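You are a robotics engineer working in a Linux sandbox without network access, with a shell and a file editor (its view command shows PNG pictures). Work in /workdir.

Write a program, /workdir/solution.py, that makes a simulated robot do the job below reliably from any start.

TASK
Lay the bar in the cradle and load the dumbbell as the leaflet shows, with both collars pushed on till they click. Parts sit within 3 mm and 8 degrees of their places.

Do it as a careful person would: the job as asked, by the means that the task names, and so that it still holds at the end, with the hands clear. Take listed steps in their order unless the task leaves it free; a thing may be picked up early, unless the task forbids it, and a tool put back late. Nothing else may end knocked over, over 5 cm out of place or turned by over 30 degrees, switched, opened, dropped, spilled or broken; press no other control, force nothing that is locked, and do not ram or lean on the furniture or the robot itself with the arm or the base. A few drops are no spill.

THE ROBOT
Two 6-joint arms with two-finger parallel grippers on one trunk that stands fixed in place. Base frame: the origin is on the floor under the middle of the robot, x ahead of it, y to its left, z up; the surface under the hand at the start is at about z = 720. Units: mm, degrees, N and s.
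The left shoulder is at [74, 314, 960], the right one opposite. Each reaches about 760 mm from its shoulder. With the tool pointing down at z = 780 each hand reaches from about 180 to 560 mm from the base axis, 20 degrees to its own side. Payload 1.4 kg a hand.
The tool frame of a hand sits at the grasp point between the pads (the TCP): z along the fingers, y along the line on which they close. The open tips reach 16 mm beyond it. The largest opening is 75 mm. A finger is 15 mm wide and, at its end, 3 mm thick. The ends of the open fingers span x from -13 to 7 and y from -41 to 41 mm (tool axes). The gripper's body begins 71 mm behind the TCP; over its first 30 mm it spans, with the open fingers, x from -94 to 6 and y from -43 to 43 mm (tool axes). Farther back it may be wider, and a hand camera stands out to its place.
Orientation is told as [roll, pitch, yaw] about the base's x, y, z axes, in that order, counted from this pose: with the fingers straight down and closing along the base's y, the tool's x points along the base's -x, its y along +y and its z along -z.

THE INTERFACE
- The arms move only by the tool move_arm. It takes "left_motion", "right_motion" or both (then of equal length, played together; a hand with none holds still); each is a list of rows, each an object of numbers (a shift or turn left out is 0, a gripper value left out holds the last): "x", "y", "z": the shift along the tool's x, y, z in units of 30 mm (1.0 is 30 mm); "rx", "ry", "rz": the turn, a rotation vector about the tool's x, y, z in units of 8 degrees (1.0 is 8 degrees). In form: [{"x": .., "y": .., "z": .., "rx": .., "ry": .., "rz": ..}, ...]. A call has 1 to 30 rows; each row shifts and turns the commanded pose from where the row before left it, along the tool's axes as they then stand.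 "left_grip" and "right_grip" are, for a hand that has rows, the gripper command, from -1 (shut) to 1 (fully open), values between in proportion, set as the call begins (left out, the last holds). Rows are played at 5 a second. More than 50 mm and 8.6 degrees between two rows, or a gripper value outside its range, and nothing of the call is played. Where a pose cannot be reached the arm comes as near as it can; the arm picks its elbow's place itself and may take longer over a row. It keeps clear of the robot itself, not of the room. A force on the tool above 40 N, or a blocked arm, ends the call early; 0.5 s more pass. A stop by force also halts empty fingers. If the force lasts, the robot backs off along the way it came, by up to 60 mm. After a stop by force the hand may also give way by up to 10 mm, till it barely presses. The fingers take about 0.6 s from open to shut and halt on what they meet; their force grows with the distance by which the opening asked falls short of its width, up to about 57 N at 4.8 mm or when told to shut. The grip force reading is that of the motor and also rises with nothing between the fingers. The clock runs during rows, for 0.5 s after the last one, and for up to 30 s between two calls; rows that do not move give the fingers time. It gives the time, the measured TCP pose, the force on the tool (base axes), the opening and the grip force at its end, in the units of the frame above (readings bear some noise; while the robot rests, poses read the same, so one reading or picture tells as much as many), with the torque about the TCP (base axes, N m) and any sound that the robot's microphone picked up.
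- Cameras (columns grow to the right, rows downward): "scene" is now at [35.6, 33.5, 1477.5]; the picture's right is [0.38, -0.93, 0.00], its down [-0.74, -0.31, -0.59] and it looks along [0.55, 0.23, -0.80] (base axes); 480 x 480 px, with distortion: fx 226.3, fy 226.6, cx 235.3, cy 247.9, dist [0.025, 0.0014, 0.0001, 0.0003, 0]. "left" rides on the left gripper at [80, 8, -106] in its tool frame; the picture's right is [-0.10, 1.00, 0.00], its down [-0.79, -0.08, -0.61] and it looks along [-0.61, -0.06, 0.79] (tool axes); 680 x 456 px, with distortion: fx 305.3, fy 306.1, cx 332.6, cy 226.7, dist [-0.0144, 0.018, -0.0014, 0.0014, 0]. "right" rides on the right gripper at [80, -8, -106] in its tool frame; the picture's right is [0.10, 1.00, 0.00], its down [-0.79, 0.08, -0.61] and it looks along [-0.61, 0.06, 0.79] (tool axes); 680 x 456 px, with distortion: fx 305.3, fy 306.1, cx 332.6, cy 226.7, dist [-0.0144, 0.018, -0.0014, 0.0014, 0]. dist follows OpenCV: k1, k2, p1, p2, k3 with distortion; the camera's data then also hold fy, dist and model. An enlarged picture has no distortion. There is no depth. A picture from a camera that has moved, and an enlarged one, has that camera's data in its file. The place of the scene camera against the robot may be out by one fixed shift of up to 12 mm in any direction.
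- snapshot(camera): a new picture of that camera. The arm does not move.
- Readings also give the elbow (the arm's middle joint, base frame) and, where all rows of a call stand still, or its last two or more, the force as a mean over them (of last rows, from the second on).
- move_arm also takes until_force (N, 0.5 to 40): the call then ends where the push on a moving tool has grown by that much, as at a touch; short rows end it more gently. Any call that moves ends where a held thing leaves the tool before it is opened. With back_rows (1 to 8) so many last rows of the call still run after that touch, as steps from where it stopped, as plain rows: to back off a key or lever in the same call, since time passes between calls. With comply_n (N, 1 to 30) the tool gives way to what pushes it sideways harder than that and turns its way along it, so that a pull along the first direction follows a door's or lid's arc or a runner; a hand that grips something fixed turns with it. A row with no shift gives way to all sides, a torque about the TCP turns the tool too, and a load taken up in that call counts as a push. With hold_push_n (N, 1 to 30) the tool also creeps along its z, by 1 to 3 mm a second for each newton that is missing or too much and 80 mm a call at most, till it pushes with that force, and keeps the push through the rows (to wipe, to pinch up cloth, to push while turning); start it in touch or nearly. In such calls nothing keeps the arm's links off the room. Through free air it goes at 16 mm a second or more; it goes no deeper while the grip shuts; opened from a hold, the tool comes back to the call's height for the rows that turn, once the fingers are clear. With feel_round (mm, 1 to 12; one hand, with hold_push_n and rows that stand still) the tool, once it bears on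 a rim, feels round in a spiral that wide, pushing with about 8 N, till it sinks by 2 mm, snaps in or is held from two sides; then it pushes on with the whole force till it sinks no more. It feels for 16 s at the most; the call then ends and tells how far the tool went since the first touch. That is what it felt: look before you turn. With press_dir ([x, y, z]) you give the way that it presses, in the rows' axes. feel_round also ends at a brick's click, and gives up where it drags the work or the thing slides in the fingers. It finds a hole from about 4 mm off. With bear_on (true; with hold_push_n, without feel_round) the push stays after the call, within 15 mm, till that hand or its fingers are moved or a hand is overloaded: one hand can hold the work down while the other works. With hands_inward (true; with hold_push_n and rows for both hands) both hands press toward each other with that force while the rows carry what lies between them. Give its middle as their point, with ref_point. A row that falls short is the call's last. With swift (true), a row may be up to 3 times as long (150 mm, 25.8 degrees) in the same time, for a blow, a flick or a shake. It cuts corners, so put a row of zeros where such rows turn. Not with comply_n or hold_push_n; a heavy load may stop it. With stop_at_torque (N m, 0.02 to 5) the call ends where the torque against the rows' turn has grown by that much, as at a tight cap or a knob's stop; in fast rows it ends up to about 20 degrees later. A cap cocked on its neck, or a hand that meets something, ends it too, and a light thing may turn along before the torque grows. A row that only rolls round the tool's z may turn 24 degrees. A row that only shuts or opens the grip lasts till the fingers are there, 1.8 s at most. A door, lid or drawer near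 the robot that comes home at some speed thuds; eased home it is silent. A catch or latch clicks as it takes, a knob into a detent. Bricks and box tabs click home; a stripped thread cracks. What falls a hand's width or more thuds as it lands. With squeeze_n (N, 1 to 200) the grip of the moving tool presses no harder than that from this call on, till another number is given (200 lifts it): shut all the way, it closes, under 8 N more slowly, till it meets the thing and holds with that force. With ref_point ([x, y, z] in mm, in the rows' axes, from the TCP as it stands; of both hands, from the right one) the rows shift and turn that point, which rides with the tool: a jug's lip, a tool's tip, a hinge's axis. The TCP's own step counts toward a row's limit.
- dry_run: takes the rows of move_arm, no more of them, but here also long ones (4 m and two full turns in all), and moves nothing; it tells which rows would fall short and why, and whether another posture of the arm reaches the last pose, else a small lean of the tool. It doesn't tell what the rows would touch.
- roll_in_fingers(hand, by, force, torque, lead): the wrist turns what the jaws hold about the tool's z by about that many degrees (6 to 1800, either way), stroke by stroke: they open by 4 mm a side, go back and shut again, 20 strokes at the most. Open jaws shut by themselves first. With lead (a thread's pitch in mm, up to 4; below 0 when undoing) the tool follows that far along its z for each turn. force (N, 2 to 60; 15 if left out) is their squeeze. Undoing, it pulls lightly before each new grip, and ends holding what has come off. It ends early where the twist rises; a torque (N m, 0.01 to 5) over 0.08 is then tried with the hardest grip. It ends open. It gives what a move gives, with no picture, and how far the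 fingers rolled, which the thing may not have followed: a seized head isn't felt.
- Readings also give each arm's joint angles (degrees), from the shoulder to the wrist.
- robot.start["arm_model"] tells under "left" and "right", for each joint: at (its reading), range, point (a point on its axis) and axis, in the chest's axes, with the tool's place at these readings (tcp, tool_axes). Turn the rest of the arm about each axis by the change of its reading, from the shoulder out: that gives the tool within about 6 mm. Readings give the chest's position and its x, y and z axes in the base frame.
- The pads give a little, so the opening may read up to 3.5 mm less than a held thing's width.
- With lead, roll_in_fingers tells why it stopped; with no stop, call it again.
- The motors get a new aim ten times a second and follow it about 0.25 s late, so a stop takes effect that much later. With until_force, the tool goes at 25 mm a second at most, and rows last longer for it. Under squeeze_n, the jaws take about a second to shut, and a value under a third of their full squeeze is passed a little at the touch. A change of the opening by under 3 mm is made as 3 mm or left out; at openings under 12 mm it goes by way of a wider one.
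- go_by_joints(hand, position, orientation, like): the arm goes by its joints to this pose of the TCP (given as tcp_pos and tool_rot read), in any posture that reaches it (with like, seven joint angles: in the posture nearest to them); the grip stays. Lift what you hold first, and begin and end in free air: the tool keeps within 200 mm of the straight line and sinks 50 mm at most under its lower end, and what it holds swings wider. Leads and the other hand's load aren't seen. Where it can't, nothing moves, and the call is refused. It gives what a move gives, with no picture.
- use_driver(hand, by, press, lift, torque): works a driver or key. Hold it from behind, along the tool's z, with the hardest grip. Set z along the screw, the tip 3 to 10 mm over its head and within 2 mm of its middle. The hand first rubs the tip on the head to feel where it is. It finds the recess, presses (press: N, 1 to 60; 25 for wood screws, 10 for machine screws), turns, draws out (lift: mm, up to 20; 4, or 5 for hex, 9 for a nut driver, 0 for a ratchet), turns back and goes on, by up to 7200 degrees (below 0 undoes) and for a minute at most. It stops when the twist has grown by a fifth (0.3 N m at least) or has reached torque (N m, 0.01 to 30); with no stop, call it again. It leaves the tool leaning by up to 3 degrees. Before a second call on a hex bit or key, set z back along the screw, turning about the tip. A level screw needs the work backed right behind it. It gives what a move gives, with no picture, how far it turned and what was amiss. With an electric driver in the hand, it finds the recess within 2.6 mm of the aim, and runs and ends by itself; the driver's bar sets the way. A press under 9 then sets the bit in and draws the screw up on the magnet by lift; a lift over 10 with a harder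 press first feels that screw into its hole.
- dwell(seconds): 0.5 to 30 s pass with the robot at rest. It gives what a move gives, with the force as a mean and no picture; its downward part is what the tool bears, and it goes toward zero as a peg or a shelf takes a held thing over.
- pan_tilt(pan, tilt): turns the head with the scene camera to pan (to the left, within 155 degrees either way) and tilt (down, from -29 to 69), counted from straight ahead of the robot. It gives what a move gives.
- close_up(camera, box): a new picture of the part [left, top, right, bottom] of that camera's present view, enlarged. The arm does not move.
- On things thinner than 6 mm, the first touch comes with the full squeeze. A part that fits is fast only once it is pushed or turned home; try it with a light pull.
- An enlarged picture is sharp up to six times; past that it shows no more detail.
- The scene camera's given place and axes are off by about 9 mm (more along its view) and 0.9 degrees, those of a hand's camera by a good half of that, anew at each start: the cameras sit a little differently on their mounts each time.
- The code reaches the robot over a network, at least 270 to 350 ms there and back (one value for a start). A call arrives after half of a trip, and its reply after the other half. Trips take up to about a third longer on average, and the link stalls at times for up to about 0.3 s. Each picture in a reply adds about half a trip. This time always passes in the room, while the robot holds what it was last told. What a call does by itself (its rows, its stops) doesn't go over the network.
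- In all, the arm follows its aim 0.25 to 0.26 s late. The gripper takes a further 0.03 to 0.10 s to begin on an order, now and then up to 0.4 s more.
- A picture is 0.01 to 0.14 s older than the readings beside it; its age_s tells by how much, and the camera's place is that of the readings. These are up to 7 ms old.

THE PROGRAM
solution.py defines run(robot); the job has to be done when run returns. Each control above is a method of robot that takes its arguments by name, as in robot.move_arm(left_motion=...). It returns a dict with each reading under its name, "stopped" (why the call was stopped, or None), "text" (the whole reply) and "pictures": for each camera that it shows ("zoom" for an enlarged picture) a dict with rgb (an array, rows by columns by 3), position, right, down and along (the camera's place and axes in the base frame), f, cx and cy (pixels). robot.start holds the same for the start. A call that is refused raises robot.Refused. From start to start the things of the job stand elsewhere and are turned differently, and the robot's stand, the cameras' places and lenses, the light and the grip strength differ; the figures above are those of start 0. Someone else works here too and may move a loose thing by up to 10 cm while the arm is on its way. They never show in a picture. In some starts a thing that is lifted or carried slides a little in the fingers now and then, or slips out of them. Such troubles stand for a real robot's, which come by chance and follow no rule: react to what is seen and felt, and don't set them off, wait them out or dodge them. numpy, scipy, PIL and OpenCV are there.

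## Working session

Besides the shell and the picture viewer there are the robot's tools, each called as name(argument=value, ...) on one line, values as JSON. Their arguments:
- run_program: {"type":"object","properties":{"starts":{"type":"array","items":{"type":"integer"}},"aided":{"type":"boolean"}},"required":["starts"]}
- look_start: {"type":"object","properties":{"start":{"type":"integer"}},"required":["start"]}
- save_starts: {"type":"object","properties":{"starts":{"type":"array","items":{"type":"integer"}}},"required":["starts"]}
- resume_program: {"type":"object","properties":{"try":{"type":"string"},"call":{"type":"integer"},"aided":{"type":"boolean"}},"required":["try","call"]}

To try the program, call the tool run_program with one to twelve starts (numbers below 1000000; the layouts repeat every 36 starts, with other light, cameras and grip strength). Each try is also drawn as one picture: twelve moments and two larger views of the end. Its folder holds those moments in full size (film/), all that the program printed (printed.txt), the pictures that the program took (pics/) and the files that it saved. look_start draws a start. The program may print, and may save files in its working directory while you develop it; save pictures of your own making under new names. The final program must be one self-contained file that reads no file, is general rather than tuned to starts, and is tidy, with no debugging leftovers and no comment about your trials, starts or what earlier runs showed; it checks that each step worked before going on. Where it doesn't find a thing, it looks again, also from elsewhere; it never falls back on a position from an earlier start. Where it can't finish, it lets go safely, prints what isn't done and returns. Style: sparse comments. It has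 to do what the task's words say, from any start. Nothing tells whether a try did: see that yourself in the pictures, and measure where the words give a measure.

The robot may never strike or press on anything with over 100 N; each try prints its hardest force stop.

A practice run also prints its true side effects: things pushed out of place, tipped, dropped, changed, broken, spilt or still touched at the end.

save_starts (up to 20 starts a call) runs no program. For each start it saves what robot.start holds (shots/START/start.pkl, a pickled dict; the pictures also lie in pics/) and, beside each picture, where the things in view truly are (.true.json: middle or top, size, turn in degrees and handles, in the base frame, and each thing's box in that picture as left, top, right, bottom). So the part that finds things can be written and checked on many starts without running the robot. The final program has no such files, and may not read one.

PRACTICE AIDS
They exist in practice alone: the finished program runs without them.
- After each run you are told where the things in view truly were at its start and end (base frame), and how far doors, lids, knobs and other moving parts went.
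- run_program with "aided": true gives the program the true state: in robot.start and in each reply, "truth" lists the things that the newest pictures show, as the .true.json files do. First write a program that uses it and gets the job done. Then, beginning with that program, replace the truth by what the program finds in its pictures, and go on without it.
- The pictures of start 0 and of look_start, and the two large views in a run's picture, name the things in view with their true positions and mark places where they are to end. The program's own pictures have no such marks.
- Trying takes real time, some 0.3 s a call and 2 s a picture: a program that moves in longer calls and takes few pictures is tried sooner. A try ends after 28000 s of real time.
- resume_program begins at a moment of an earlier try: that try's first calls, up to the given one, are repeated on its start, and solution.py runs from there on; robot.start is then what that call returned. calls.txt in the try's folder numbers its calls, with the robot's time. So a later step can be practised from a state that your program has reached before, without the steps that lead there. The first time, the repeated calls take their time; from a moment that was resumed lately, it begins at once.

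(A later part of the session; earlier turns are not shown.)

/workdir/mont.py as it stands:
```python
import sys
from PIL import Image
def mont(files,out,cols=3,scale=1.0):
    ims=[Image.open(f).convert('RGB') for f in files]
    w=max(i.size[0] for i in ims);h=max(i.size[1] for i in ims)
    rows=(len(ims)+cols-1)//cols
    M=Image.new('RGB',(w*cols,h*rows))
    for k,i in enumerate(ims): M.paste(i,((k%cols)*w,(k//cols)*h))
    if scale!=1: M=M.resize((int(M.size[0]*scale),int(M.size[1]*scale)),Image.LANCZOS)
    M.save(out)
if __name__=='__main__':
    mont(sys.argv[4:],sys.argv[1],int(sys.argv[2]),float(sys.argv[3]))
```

View /workdir/tmp/o0.png

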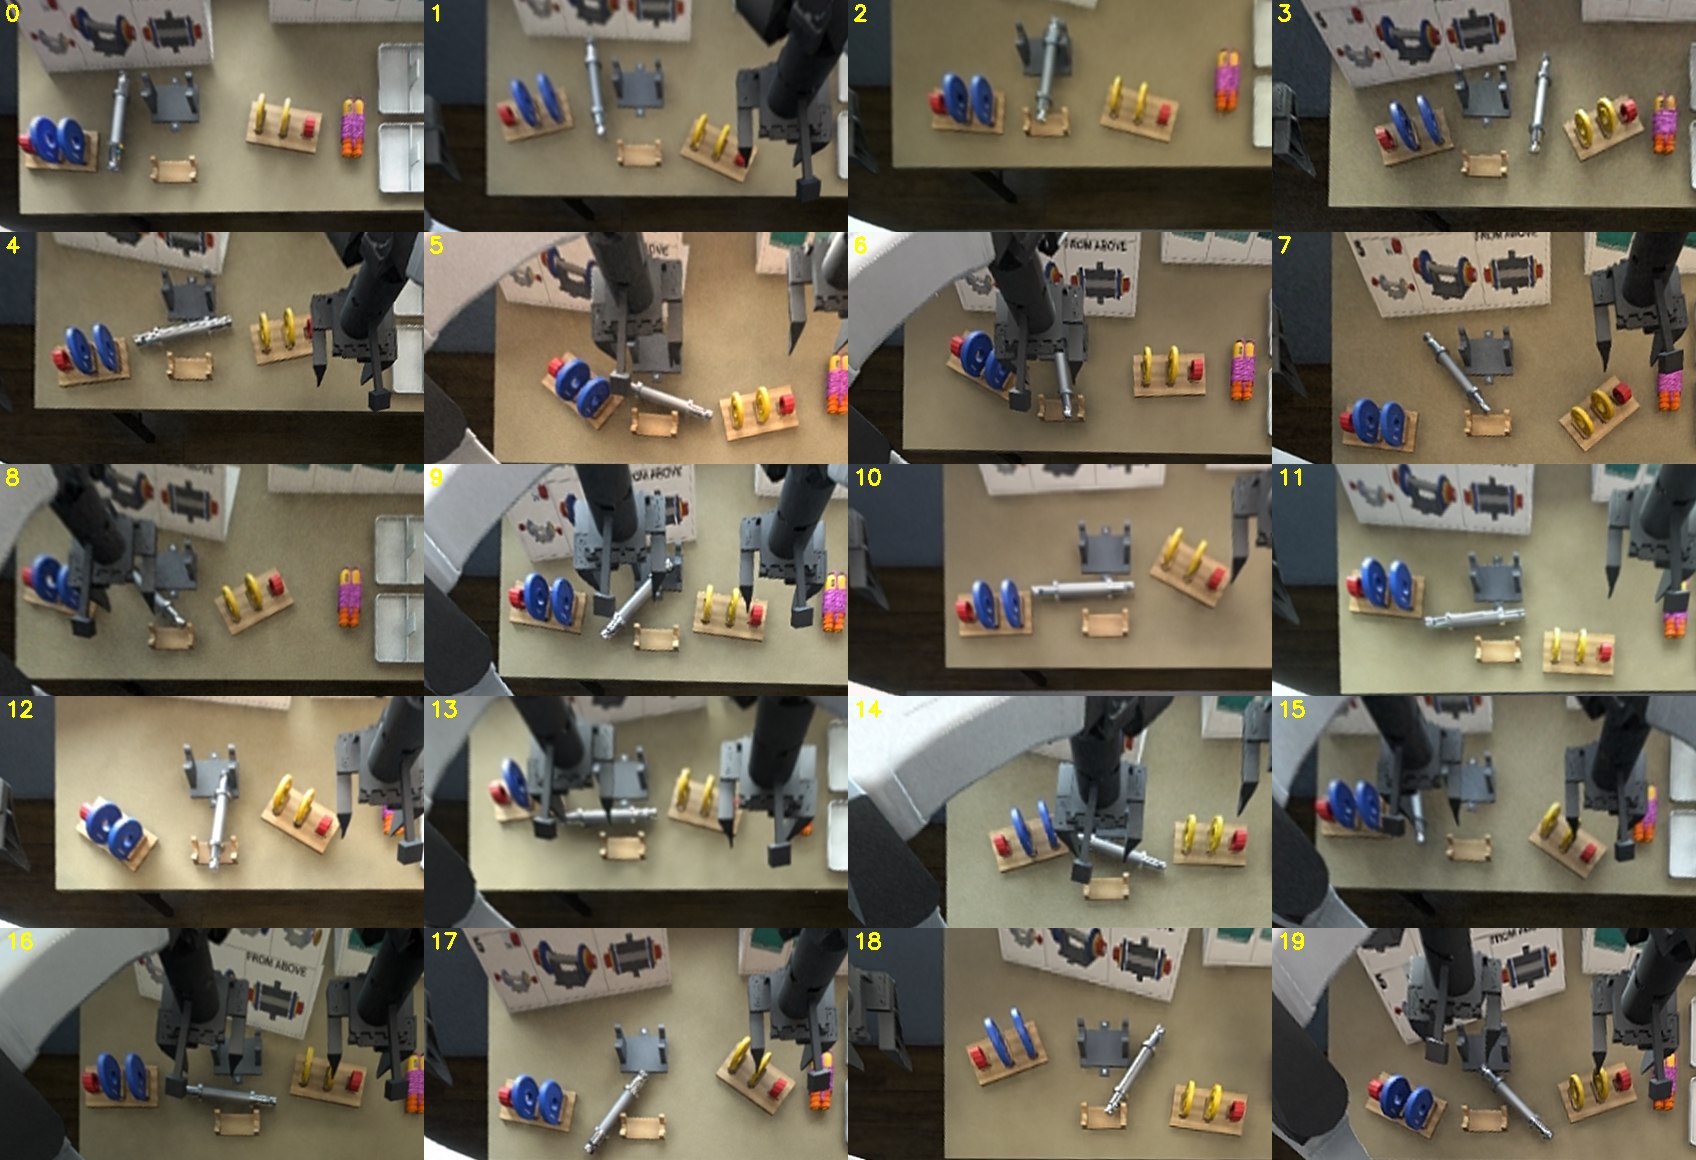

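View /workdir/tmp/o1.png

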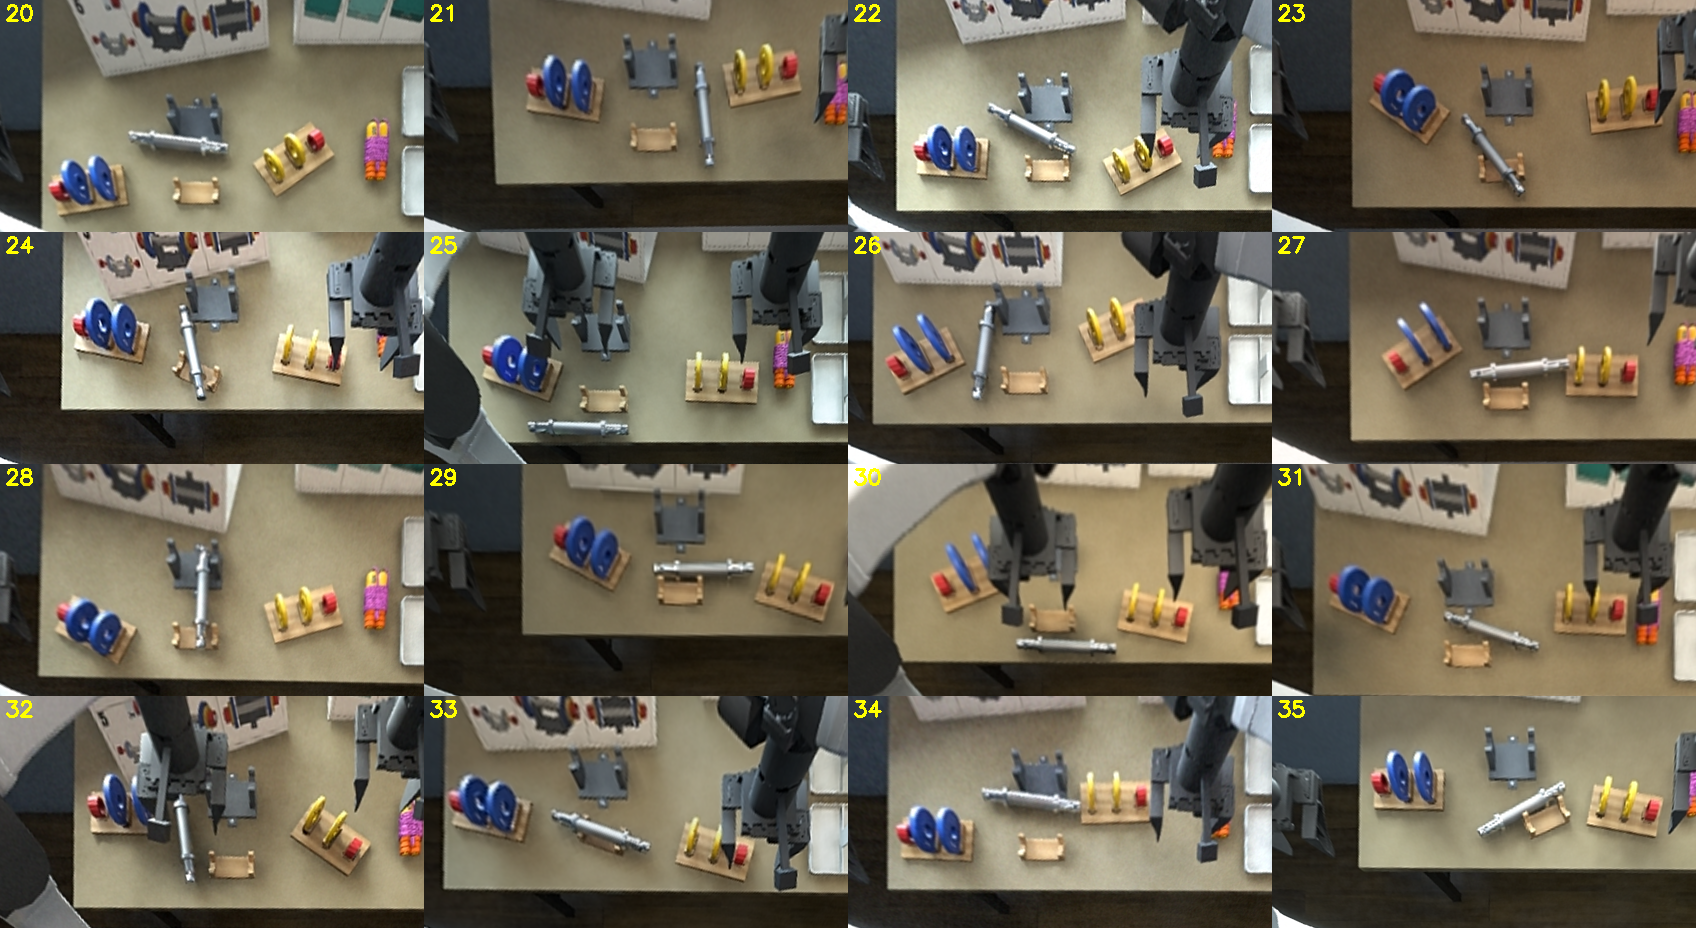

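```bash
mkdir -p /workdir/src; cd /workdir; cat > src/a_base.py <<'E'
import cv2
import numpy as np
from scipy.spatial.transform import Rotation

EX, EY, EZ = np.eye(3)
DOWN = np.diag([-1.0, 1.0, -1.0])
TABLE = 720.0


# ---------------------------------------------------------------- poses

def unit(v):
    v = np.asarray(v, float)
    return v / np.maximum(np.linalg.norm(v, axis=-1, keepdims=True), 1e-12)


def norm(v):
    return float(np.linalg.norm(v))


def rot(vec):
    return cv2.Rodrigues(np.asarray(vec, float).reshape(3, 1))[0]


def rotvec(R):
    return Rotation.from_matrix(R).as_rotvec()


def about(axis, degrees):
    return rot(unit(axis) * np.radians(degrees))


def pose(p=(0, 0, 0), R=None):
    T = np.eye(4)
    T[:3, 3] = p
    if R is not None:
        T[:3, :3] = R
    return T


def inv(T):
    return pose(-T[:3, :3].T @ T[:3, 3], T[:3, :3].T)


def apply(T, points):
    return np.asarray(points, float) @ T[:3, :3].T + T[:3, 3]


def shifted(T, by):
    return pose(T[:3, 3] + by, T[:3, :3])


def gap(A, B):
    """Distance (mm) and angle (degrees) between two poses."""
    c = (np.trace(A[:3, :3].T @ B[:3, :3]) - 1) / 2
    return norm(A[:3, 3] - B[:3, 3]), float(np.degrees(np.arccos(np.clip(c, -1, 1))))


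def blend(A, B, s):
    turn = rotvec(A[:3, :3].T @ B[:3, :3])
    return pose(A[:3, 3] + s * (B[:3, 3] - A[:3, 3]), A[:3, :3] @ rot(s * turn))


def hand_rot(yaw, lean):
    """Fingers down, leant forward by lean, then turned about the vertical."""
    return about(EZ, yaw) @ about(EY, -lean) @ DOWN


# ---------------------------------------------------------------- kinematics

class Chain:
    """Six-joint model of one arm; angles in radians."""

    def __init__(self, start, side):
        m = start["arm_model"][side]
        use = [0, 1, 3, 4, 5, 6]
        chest = np.array(start["chest position"], float)
        self.at = np.radians(m["at"])[use]
        self.range = np.radians(m["range"])[use]
        self.point = np.array(m["point"], float)[use] + chest
        self.axis = unit(np.array(m["axis"], float)[use])
        R = Rotation.from_matrix(np.array(m["tool_axes"]).T).as_matrix()
        self.tool = pose(m["tcp"] + chest, R)
        p, a = self.point, self.axis
        wrist = p[5] + a[5] * ((p[4] - p[5]) @ a[5])
        self.wrist = apply(inv(self.tool), wrist)
        out = np.cross(a[1], EZ)
        self.heading = np.arctan2(out[1], out[0])
        flat = [complex((x - p[0]) @ out, x[2]) for x in (p[1], p[2], p[3], wrist)]
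        self.shoulder = flat[0]
        self.links = np.diff(flat)
        self.sign5 = np.sign(a[4] @ np.cross(R[:, 2], a[1]))
        self.sign6 = np.sign(a[5] @ R[:, 2])
        self.wrist_at = self._wrist_angles(R, a[1])

    @staticmethod
    def _wrist_angles(R, across):
        n = np.cross(across, R[:, 2])
        return np.array([np.arcsin(np.clip(R[:, 2] @ across, -1, 1)), np.arctan2(-n @ R[:, 1], n @ R[:, 0])])

    def frames(self, q):
        T = np.eye(4)
        points, axes = [], []
        for p, a, d in zip(self.point, self.axis, q - self.at):
            points.append(apply(T, p))
            axes.append(T[:3, :3] @ a)
            R = rot(a * d)
            T = T @ pose(p - R @ p, R)
        return T @ self.tool, np.array(points), np.array(axes)

    def fk(self, q):
        return self.frames(q)[0]

    def jacobian(self, q, at=None):
        T, points, axes = self.frames(q)
        at = T[:3, 3] if at is None else at
        return np.vstack([np.cross(axes, at - points).T, axes.T])

    def ik(self, T):
        """Joint angles for a tool pose, or None where the arm is too short."""
        R = T[:3, :3]
        w = apply(T, self.wrist)
        dx, dy = w[:2] - self.point[0][:2]
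        heading = np.arctan2(dy, dx)
        out = np.array([np.cos(heading), np.sin(heading), 0])
        last = complex(R[:, 2] @ out, R[2, 2])
        l1, l2, l3 = abs(self.links)
        reach = complex(np.hypot(dx, dy), w[2]) - l3 * last / abs(last) - self.shoulder
        c = (abs(reach) ** 2 - l1 * l1 - l2 * l2) / (2 * l1 * l2)
        if abs(c) > 1:
            return None
        bend = np.exp(-1j * np.arccos(c))
        upper = reach / (l1 + l2 * bend)
        turn = -np.angle(np.array([upper, upper * bend, last]) / self.links)
        d5, d6 = self._wrist_angles(R, np.array([-out[1], out[0], 0])) - self.wrist_at
        q = self.at + [(heading - self.heading) * self.axis[0][2], turn[0], turn[1] - turn[0],
                       turn[2] - turn[1], d5 * self.sign5, d6 * self.sign6]
        mid = self.range.mean(1)
        return (q - mid + np.pi) % (2 * np.pi) - np.pi + mid

    def margin(self, q):
        """Degrees to the nearest joint end."""
        if q is None:
            return -90.0
        return float(np.degrees(min((q - self.range[:, 0]).min(), (self.range[:, 1] - q).min())))
E
cat > t1.py <<'E'
exec(open('src/a_base.py').read())
import pickle
np.set_printoptions(precision=2,suppress=True,linewidth=150)
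for s in (0,5):
  st=pickle.load(open(f'shots/{s}/start.pkl','rb'))
  for side in ('left','right'):
    c=Chain(st,side)
    print(c.wrist,abs(c.links),c.shoulder,c.sign5,c.sign6, np.degrees(np.angle(c.links[0]/c.links[1])-c.at[2]))
    rng=np.random.default_rng(0)
    for i in range(3):
        q=c.at+rng.uniform(-.5,.5,6)
        print(np.degrees(c.ik(c.fk(q))-q), gap(c.fk(c.ik(c.fk(q))),c.fk(q)))
E
python3 t1.py
```

```text
[ -43.94   -0.   -166.25] [263.99 252.21  74.07] (20.014208893848366+960j) 1.0 -1.0 -13.767621780474244
[-0.    0.   -0.    0.01 -0.   -0.  ] (0.021431721337017644, 0.00583105612130972)
[-0.  0. -0.  0.  0. -0.] (0.022362514826118198, 0.006483333113852334)
[-0.  0. -0.  0. -0. -0.] (0.020940094148414832, 0.005913808965025729)
[ -43.98    0.   -166.24] [263.99 252.27  74.01] (20.0001148007772+960j) -1.0 1.0 -13.763076523358208
[-0.01 -0.01  0.02 -0.04 -0.01 -0.  ] (0.09967831664707479, 0.033066060738572545)
[-0.01 -0.01  0.   -0.03  0.   -0.  ] (0.0876502610244555, 0.03147815979340631)
[-0.01 -0.01  0.01 -0.03 -0.01 -0.01] (0.09181059969059335, 0.03238540619086023)
[ -44.06    0.02 -166.35] [263.96 252.25  73.92] (19.998496852333968+960j) 1.0 -1.0 -13.75377160251116
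[-0.01  0.   -0.01  0.02 -0.01 -0.  ] (0.07993112317376622, 0.016826791081980014)
[-0.01  0.01 -0.01  0.02  0.01 -0.01] (0.08096272569890409, 0.0158132097052746)
[-0.01  0.   -0.01  0.02 -0.01 -0.01] (0.08179569111217364, 0.01673964442539847)
[ -43.94    0.   -166.29] [264.04 252.24  73.96] (19.95519792710892+960j) -1.0 1.0 -13.74277762271421
[-0.    0.   -0.01  0.01 -0.   -0.  ] (0.037016870668468566, 0.009220566450585532)
[-0.    0.   -0.    0.01  0.   -0.  ] (0.038292524613877506, 0.009341113556429968)
[-0.01  0.   -0.    0.01 -0.   -0.  ] (0.03768269950644149, 0.009350929123493399)
```

```bash
cd /workdir; df -h . | tail -1; free -g | head -2; cat > src/dev.py <<'E'
import pickle, time, traceback
np.set_printoptions(precision=2,suppress=True,linewidth=170)
LOG=[]
class Rec:
    def __init__(s, robot):
        s._r=robot; s.start=robot.start; s.Refused=robot.Refused; s.n=0; s.truth=robot.start.get('truth')
        LOG.append(('start',{},s._strip(robot.start)))
    def _strip(s,r):
        d={k:v for k,v in r.items() if k not in('pictures',)}
        d['pictures']={c:{k:v for k,v in p.items() if k!='rgb'} for c,p in r.get('pictures',{}).items()}
        return d
    def __getattr__(s,name):
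        f=getattr(s._r,name)
        def g(**kw):
            r=f(**kw); s.n+=1
            if r.get('truth'): s.truth=r['truth']
            LOG.append((name,kw,s._strip(r)))
            return r
        return g
def note(tag,**kw): LOG.append(('note',tag,kw))
def devrun(fn):
    def run(robot):
        try: fn(Rec(robot))
        except Exception: print(traceback.format_exc())
        finally: pickle.dump(LOG,open('log.pkl','wb'))
    return run
E
cat > src/exp_arm.py <<'E'
class Arm0:
    def __init__(s,robot,side):
        s.robot=robot; s.side=side; s.c=Chain(robot.start,side); s.read(robot.start); s.cmd=s.T.copy()
    def read(s,r):
        s.r=r
        s.T=pose(r[s.side+'_tcp_pos'],Rotation.from_euler('xyz',r[s.side+'_tool_rot'],degrees=True).as_matrix()@DOWN)
        s.q=np.radians(r[s.side+'_joint angles'])[[0,1,3,4,5,6]]
    def play(s,poses,grip=None,tag='',**kw):
        for i in range(0,len(poses),30):
            rows=[]
            for T in poses[i:i+30]:
                D=inv(s.cmd)@T; v=np.degrees(rotvec(D[:3,:3]))/8; p=D[:3,3]/30
                rows.append(dict(zip('x y z rx ry rz'.split(),map(float,[*p,*v])))); s.cmd=T
            a={s.side+'_motion':rows,**kw}
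            if grip is not None: a[s.side+'_grip']=grip
            s.read(s.robot.move_arm(**a))
            if s.r['stopped']: print('stopped',tag,s.r['stopped'])
        note('play',side=s.side,cmd=s.cmd,qc=s.c.ik(s.cmd),q=s.q,T=s.T,r={k:v for k,v in s.r.items() if k!='pictures'},name=tag)
    def line(s,T,step=30,turn=6):
        d,a=gap(s.cmd,T); n=int(max(d/step,a/turn))+1
        return [blend(s.cmd,T,(i+1)/n) for i in range(n)]
    def go(s,T,rest=3,step=30,**kw):
        s.play(s.line(T,step)+[T]*rest,**kw)
E
cat > exp.py <<'E'
def main(robot):
    L=Arm0(robot,'left'); R=Arm0(robot,'right')
    R.go(pose([290,-420,1000],DOWN))
    robot.pan_tilt(pan=8,tilt=56)
    p=robot.snapshot(camera='scene')['pictures']['scene']
    def zoom(P,h=40):
        d=np.array(P)-p['position']; u=p['cx']+p['f']*(d@p['right'])/(d@p['along']); v=p['cy']+p['f']*(d@p['down'])/(d@p['along'])
        robot.close_up(camera='scene',box=[int(u-h),int(v-h),int(u+h),int(v+h)])
    zoom([520,40,760]); zoom([427,93,741]); zoom([372,308,760]); zoom([478,-168,760]); zoom([450,80,760],120)
    views=[([420,100,900],0,0),([520,40,860],0,0),([520,40,860],-30,20),([500,60,850],-70,20),([500,90,850],0,45),([427,93,800],0,0),([427,180,790],0,0),([427,93,800],-87,0),([372,308,880],0,0),([372,368,860],0,0),([390,330,870],-70,10),([390,250,870],50,0)]
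    for P,yaw,lean in views:
        T=pose(P,hand_rot(yaw,lean))
        if L.c.margin(L.c.ik(T))<2: print('skip',P,yaw,lean); continue
        if gap(T,L.cmd)[0]>100: 
            L.go(pose([*L.cmd[:2,3],900],L.cmd[:3,:3]),rest=0); L.go(pose([*P[:2],900],T[:3,:3]),rest=0)
        L.go(T,tag='view')
        q=L.c.ik(T)
        amp=np.radians([1.5,1.5,1.5,2,2,2])
        L.play([L.c.fk(q+amp*a) for a in (1,1,-.85,-.85,.7,.7,-.6,-.6,.5,.5,-.4,-.4,.3,.3,-.2,-.2,0,0,0)],tag='dither')
        robot.snapshot(camera='left')
        robot.close_up(camera='left',box=[170,114,510,342])
        zoom(np.array(P)+[0,0,20],60)
    L.go(pose([350,250,950],hand_rot(0,0)))
    for g in (0,-0.6,-1):
        L.play([L.cmd]*3,grip=g); robot.snapshot(camera='left')
    for P,yaw,lean in (([350,150,1000],-90,0),([400,100,1050],-60,90),([400,100,1050],0,80)):
        T=pose(P,hand_rot(yaw,lean))
        if yaw==-60: T=T@pose(R=about(EZ,80))
        if L.c.margin(L.c.ik(T))<2: print('skip',P,yaw,lean); continue
        L.go(T); zoom(apply(T,[0,0,-80]),80)
run=devrun(main)
E
cat src/a_base.py src/dev.py src/exp_arm.py exp.py > solution.py
```

```text
/dev/vda        252G  1.5G   80G   2% /
               total        used        free      shared  buff/cache   available
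Mem:               3           0           3           0           0           3
```

run_program(starts=[10], aided=true)

```text
start 10: the program ran to its end; ended at 13 s after 12 calls; force stops 0; side effects: none; picture: runs/006_start10/film.png
truly, at the start (base frame, mm): dumbbell bar middle [427.0, 93.0, 741.0], turned -87.0 degrees; blue weight plate middle [371.0, 308.0, 778.0], turned 2.0 degrees; yellow weight plate middle [507.0, -115.0, 767.0], turned 152.0 degrees; blue weight plate middle [373.0, 248.0, 778.0], turned 2.0 degrees; yellow weight plate middle [478.0, -168.0, 767.0], turned 152.0 degrees; red collar middle [371.0, 368.0, 752.0], turned 2.0 degrees; red collar middle [445.0, -218.0, 752.0], turned -28.0 degrees; plate rest middle [475.0, -166.0, 732.0], turned -118.0 degrees; plate rest middle [375.0, 308.0, 735.0], turned -88.0 degrees; orange wound rope middle [451.0, -400.0, 736.0], turned -92.0 degrees; bar rest middle [350.0, 40.0, 737.0], turned -90.0 degrees; white rope tray middle [374.0, -545.0, 745.0], turned -90.0 degrees
truly, at the end (base frame, mm): dumbbell bar middle [427.0, 93.0, 741.0], turned -87.0 degrees; blue weight plate middle [371.0, 308.0, 778.0], turned 2.0 degrees; yellow weight plate middle [507.0, -115.0, 767.0], turned 152.0 degrees; blue weight plate middle [373.0, 248.0, 778.0], turned 2.0 degrees; yellow weight plate middle [478.0, -168.0, 767.0], turned 152.0 degrees; red collar middle [371.0, 368.0, 752.0], turned 2.0 degrees; red collar middle [445.0, -218.0, 752.0], turned -28.0 degrees; bar rest middle [350.0, 40.0, 737.0], turned -90.0 degrees; plate rest middle [375.0, 308.0, 735.0], turned -88.0 degrees; orange wound rope middle [451.0, -400.0, 736.0], turned -92.0 degrees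; white rope tray middle [374.0, -545.0, 745.0], turned -90.0 degrees; plate rest middle [475.0, -166.0, 732.0], turned -118.0 degrees; leaflet middle [769.0, 116.0, 853.0], turned -87.0 degrees; white rope tray middle [570.0, -545.0, 745.0], turned -90.0 degrees; blue wound rope middle [335.0, -756.0, 736.0], turned -2.0 degrees
Traceback (most recent call last):
  File "solution.py", line 168, in run
    try: fn(Rec(robot))
         ~~^^^^^^^^^^^^
  File "solution.py", line 213, in main
    L.play([L.c.fk(q+amp*a) for a in (1,1,-.85,-.85,.7,.7,-.6,-.6,.5,.5,-.4,-.4,.3,.3,-.2,-.2,0,0,0)],tag='dither')
    ~~~~~~^^^^^^^^^^^^^^^^^^^^^^^^^^^^^^^^^^^^^^^^^^^^^^^^^^^^^^^^^^^^^^^^^^^^^^^^^^^^^^^^^^^^^^^^^^^^^^^^^^^^^^^^^
  File "solution.py", line 187, in play
    s.read(s.robot.move_arm(**a))
           ~~~~~~~~~~~~~~~~^^^^^
  File "solution.py", line 160, in g
    r=f(**kw); s.n+=1
Refused: row 3 steps farther than a row can; nothing moved
```

```bash
cd /workdir; sed -i 's/amp=np.radians(\[1.5,1.5,1.5,2,2,2\])/amp=np.radians([1.5,1.5,-1.5,2,2,2])/' exp.py; cat src/a_base.py src/dev.py src/exp_arm.py exp.py > solution.py
```

```text
(no output)
```

run_program(starts=[10], aided=true)

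```text
start 10: the program ran to its end; ended at 143 s after 82 calls; force stops 0; side effects: none; picture: runs/007_start10/film.png
truly, at the start (base frame, mm): dumbbell bar middle [427.0, 93.0, 741.0], turned -87.0 degrees; blue weight plate middle [371.0, 308.0, 778.0], turned 2.0 degrees; yellow weight plate middle [507.0, -115.0, 767.0], turned 152.0 degrees; blue weight plate middle [373.0, 248.0, 778.0], turned 2.0 degrees; yellow weight plate middle [478.0, -168.0, 767.0], turned 152.0 degrees; red collar middle [371.0, 368.0, 752.0], turned 2.0 degrees; red collar middle [445.0, -218.0, 752.0], turned -28.0 degrees; plate rest middle [475.0, -166.0, 732.0], turned -118.0 degrees; plate rest middle [375.0, 308.0, 735.0], turned -88.0 degrees; orange wound rope middle [451.0, -400.0, 736.0], turned -92.0 degrees; bar rest middle [350.0, 40.0, 737.0], turned -90.0 degrees; white rope tray middle [374.0, -545.0, 745.0], turned -90.0 degrees
truly, at the end (base frame, mm): dumbbell bar middle [427.0, 93.0, 741.0], turned -87.0 degrees; blue weight plate middle [371.0, 308.0, 778.0], turned 2.0 degrees; yellow weight plate middle [507.0, -115.0, 767.0], turned 152.0 degrees; blue weight plate middle [373.0, 248.0, 778.0], turned 2.0 degrees; yellow weight plate middle [478.0, -168.0, 767.0], turned 152.0 degrees; red collar middle [371.0, 368.0, 752.0], turned 2.0 degrees; red collar middle [445.0, -218.0, 752.0], turned -28.0 degrees; orange wound rope middle [451.0, -400.0, 736.0], turned -92.0 degrees; white rope tray middle [374.0, -545.0, 745.0], turned -90.0 degrees; bar rest middle [350.0, 40.0, 737.0], turned -90.0 degrees; plate rest middle [375.0, 308.0, 735.0], turned -88.0 degrees; white rope tray middle [570.0, -545.0, 745.0], turned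 -90.0 degrees; plate rest middle [475.0, -166.0, 732.0], turned -118.0 degrees; blue wound rope middle [335.0, -756.0, 736.0], turned -2.0 degrees
skip [520, 40, 860] 0 0
```

```bash
cd /workdir; cat > ld.py <<'E'
import pickle,glob,cv2,numpy as np,os
np.set_printoptions(precision=2,suppress=True,linewidth=170)
def rundir(n=None):
    ds=sorted(glob.glob('/workdir/runs/*'))
    if n is None: return ds[-1]
    return [d for d in ds if int(os.path.basename(d).split('_')[0])==int(n)][0]
class Pic(dict):
    def __missing__(s,k):
        if k=='rgb':
            s[k]=cv2.imread(s['file'])[...,::-1].copy(); return s[k]
        raise KeyError(k)
def load(n=None):
    d=rundir(n); log=pickle.load(open(d+'/log.pkl','rb'))
    files=sorted(glob.glob(d+'/pics/*.png'),key=lambda f:int(os.path.basename(f).split('_')[0]))
    pics=[]; last=log[0][2]
    for i,e in enumerate(log[1:]):
        if e[0]=='note': continue
        if 'clock' in e[2]: last=e[2]
        for c,p in e[2]['pictures'].items():
            pics.append(Pic(p,camera=e[1].get('camera'),kind=c,box=e[1].get('box'),reading=last,truth=e[2].get('truth'),index=i+1))
    for p,f in zip(pics[::-1],files[::-1]): p['file']=f
    return log,pics
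E
cat > t2.py <<'E'
exec(open('src/a_base.py').read())
from ld import *
log,pics=load()
c=Chain(log[0][2],'left')
for e in log:
    if e[0]=='note' and e[2]['side']=='left' and e[2]['name']:
        n=e[2]; J=c.jacobian(n['q']); r=n['r']
        w=np.r_[np.array(r.get('left_mean force',r['left_force']))/1000,r['left_ft_torque']]
        print(n['name'][:4],np.degrees(n['qc']-n['q']), -J.T@w, n['T'][:3,3]-n['cmd'][:3,3])
print([(i,p['camera'][0]+p['kind'][0],p['file'][-13:-9]) for i,p in enumerate(pics)][:12], len(pics))
E
python3 t2.py
```

```text
view [ 0.12  1.07 -1.09  0.51  0.4   0.62] [-0.11 -1.27 -2.8  -2.15 -0.07  0.26] [-1.1  1.2  3.6]
dith [ 0.01 -0.03 -0.29  0.1  -0.2   0.11] [-0.03  0.34  0.83  0.65  0.02 -0.07] [-0.45  0.87 -1.39]
view [ 0.24  0.74  1.33 -1.17 -0.39 -0.52] [ 0.21  1.04  0.68  0.15 -0.09 -0.02] [ 3.4  1.6 12.5]
dith [ 0.04  0.03  0.04  0.21 -0.09  0.07] [-0.07  0.81  1.21  0.94  0.02 -0.01] [ 0.84 -0.03  0.1 ]
view [-0.41 -1.86  0.8   0.55 -0.69 -0.44] [-0.14  1.    2.91  2.63 -0.01  0.24] [  1.4  -2.6 -11.3]
dith [-0.02 -0.76 -0.09  0.04 -0.29 -0.05] [ 0.05 -0.72 -0.74 -0.37 -0.03 -0.07] [-1.36  1.17 -6.69]
view [ 0.39 -1.53  0.44 -0.41  0.66  0.77] [-0.07 -0.05  1.59  1.04  0.18 -0.04] [ -0.6   2.5 -10.9]
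dith [ 0.09 -0.34 -0.15  0.17  0.05  0.26] [-0.2   0.04  0.6   0.36  0.1  -0.05] [-0.14  1.57 -3.03]
view [-0.29  0.98 -0.8   0.41 -0.8   0.11] [-0.29 -1.27 -2.63 -1.9  -0.01  0.11] [0.  0.3 3.9]
dith [ 0.01  0.08  0.01 -0.01 -0.1   0.21] [-0.02 -0.42 -0.75 -0.51  0.02  0.03] [0.35 0.87 0.11]
view [ 0.06 -1.56  0.86 -0.71 -0.3  -0.44] [ 0.22  0.54  2.17  1.7  -0.1  -0.13] [-1.7  1.7 -6.4]
dith [ 0.15 -0.47 -0.23 -0.02  0.    0.05] [-0.13 -0.55 -0.45 -0.09  0.02  0.01] [-2.45  2.16 -3.29]
view [ 0.47  0.97 -0.65  0.47  0.2  -0.43] [ 0.43 -0.86 -2.32 -1.73 -0.05 -0.28] [1.9 2.  4.6]
dith [ 0.07 -0.33 -0.15 -0.34  0.    0.17] [ 0.1  -0.54 -0.62 -0.3   0.02 -0.09] [-2.06  2.27 -2.59]
view [-0.31  0.31  0.43 -0.45 -0.6   0.59] [-0.23  0.63  0.99  0.4   0.05  0.01] [1.3 0.9 4. ]
dith [-0.02  0.01 -0.07 -0.06 -0.1   0.18] [ 0.02 -0.25 -0.61 -0.34 -0.04  0.05] [-0.63  0.65 -0.29]
view [-0.23  0.78  0.66 -0.75 -0.3  -0.23] [-0.28  0.46  0.   -0.37  0.15 -0.08] [2.1 0.1 6.7]
dith [ 0.06 -0.32 -0.14  0.04  0.    0.06] [-0.01 -0.06  0.07  0.12  0.    0.01] [-0.92  0.94 -1.89]
view [ 0.47 -1.27  0.86  0.23 -0.55 -0.28] [ 0.29  0.44  1.89  1.42 -0.24  0.21] [ 3.6  4.8 -3.4]
dith [ 0.06 -0.08 -0.14  0.02 -0.05  0.11] [0.02 0.01 0.26 0.23 0.01 0.01] [-1.03  0.34 -0.59]
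view [0.39 0.4  0.02 0.47 0.6  0.69] [ 0.12 -0.23 -0.91 -0.66 -0.1   0.19] [2.6 1.  2.8]
dith [-0.02 -0.31  0.03 -0.04 -0.1   0.08] [-0.07  0.06  0.36  0.28  0.05 -0.03] [-0.74  0.25 -1.59]
[(0, 'ss', '003_'), (1, 'sz', '/004'), (2, 'sz', '/005'), (3, 'sz', '/006'), (4, 'sz', '/007'), (5, 'sz', '/008'), (6, 'll', '/015'), (7, 'lz', '/016'), (8, 'sz', '/017'), (9, 'll', '/023'), (10, 'lz', '/024'), (11, 'sz', '/026')] 45
```

```bash
cd /workdir; python3 -c "
from ld import *
from mont import mont
log,pics=load()
mont([p['file'] for p in pics if p['kind']=='left'],'tmp/a.png',3,0.85)
mont([p['file'] for p in pics if p['camera']=='scene'][1:],'tmp/b.png',5,0.8)
"
```

```text
(no output)
```

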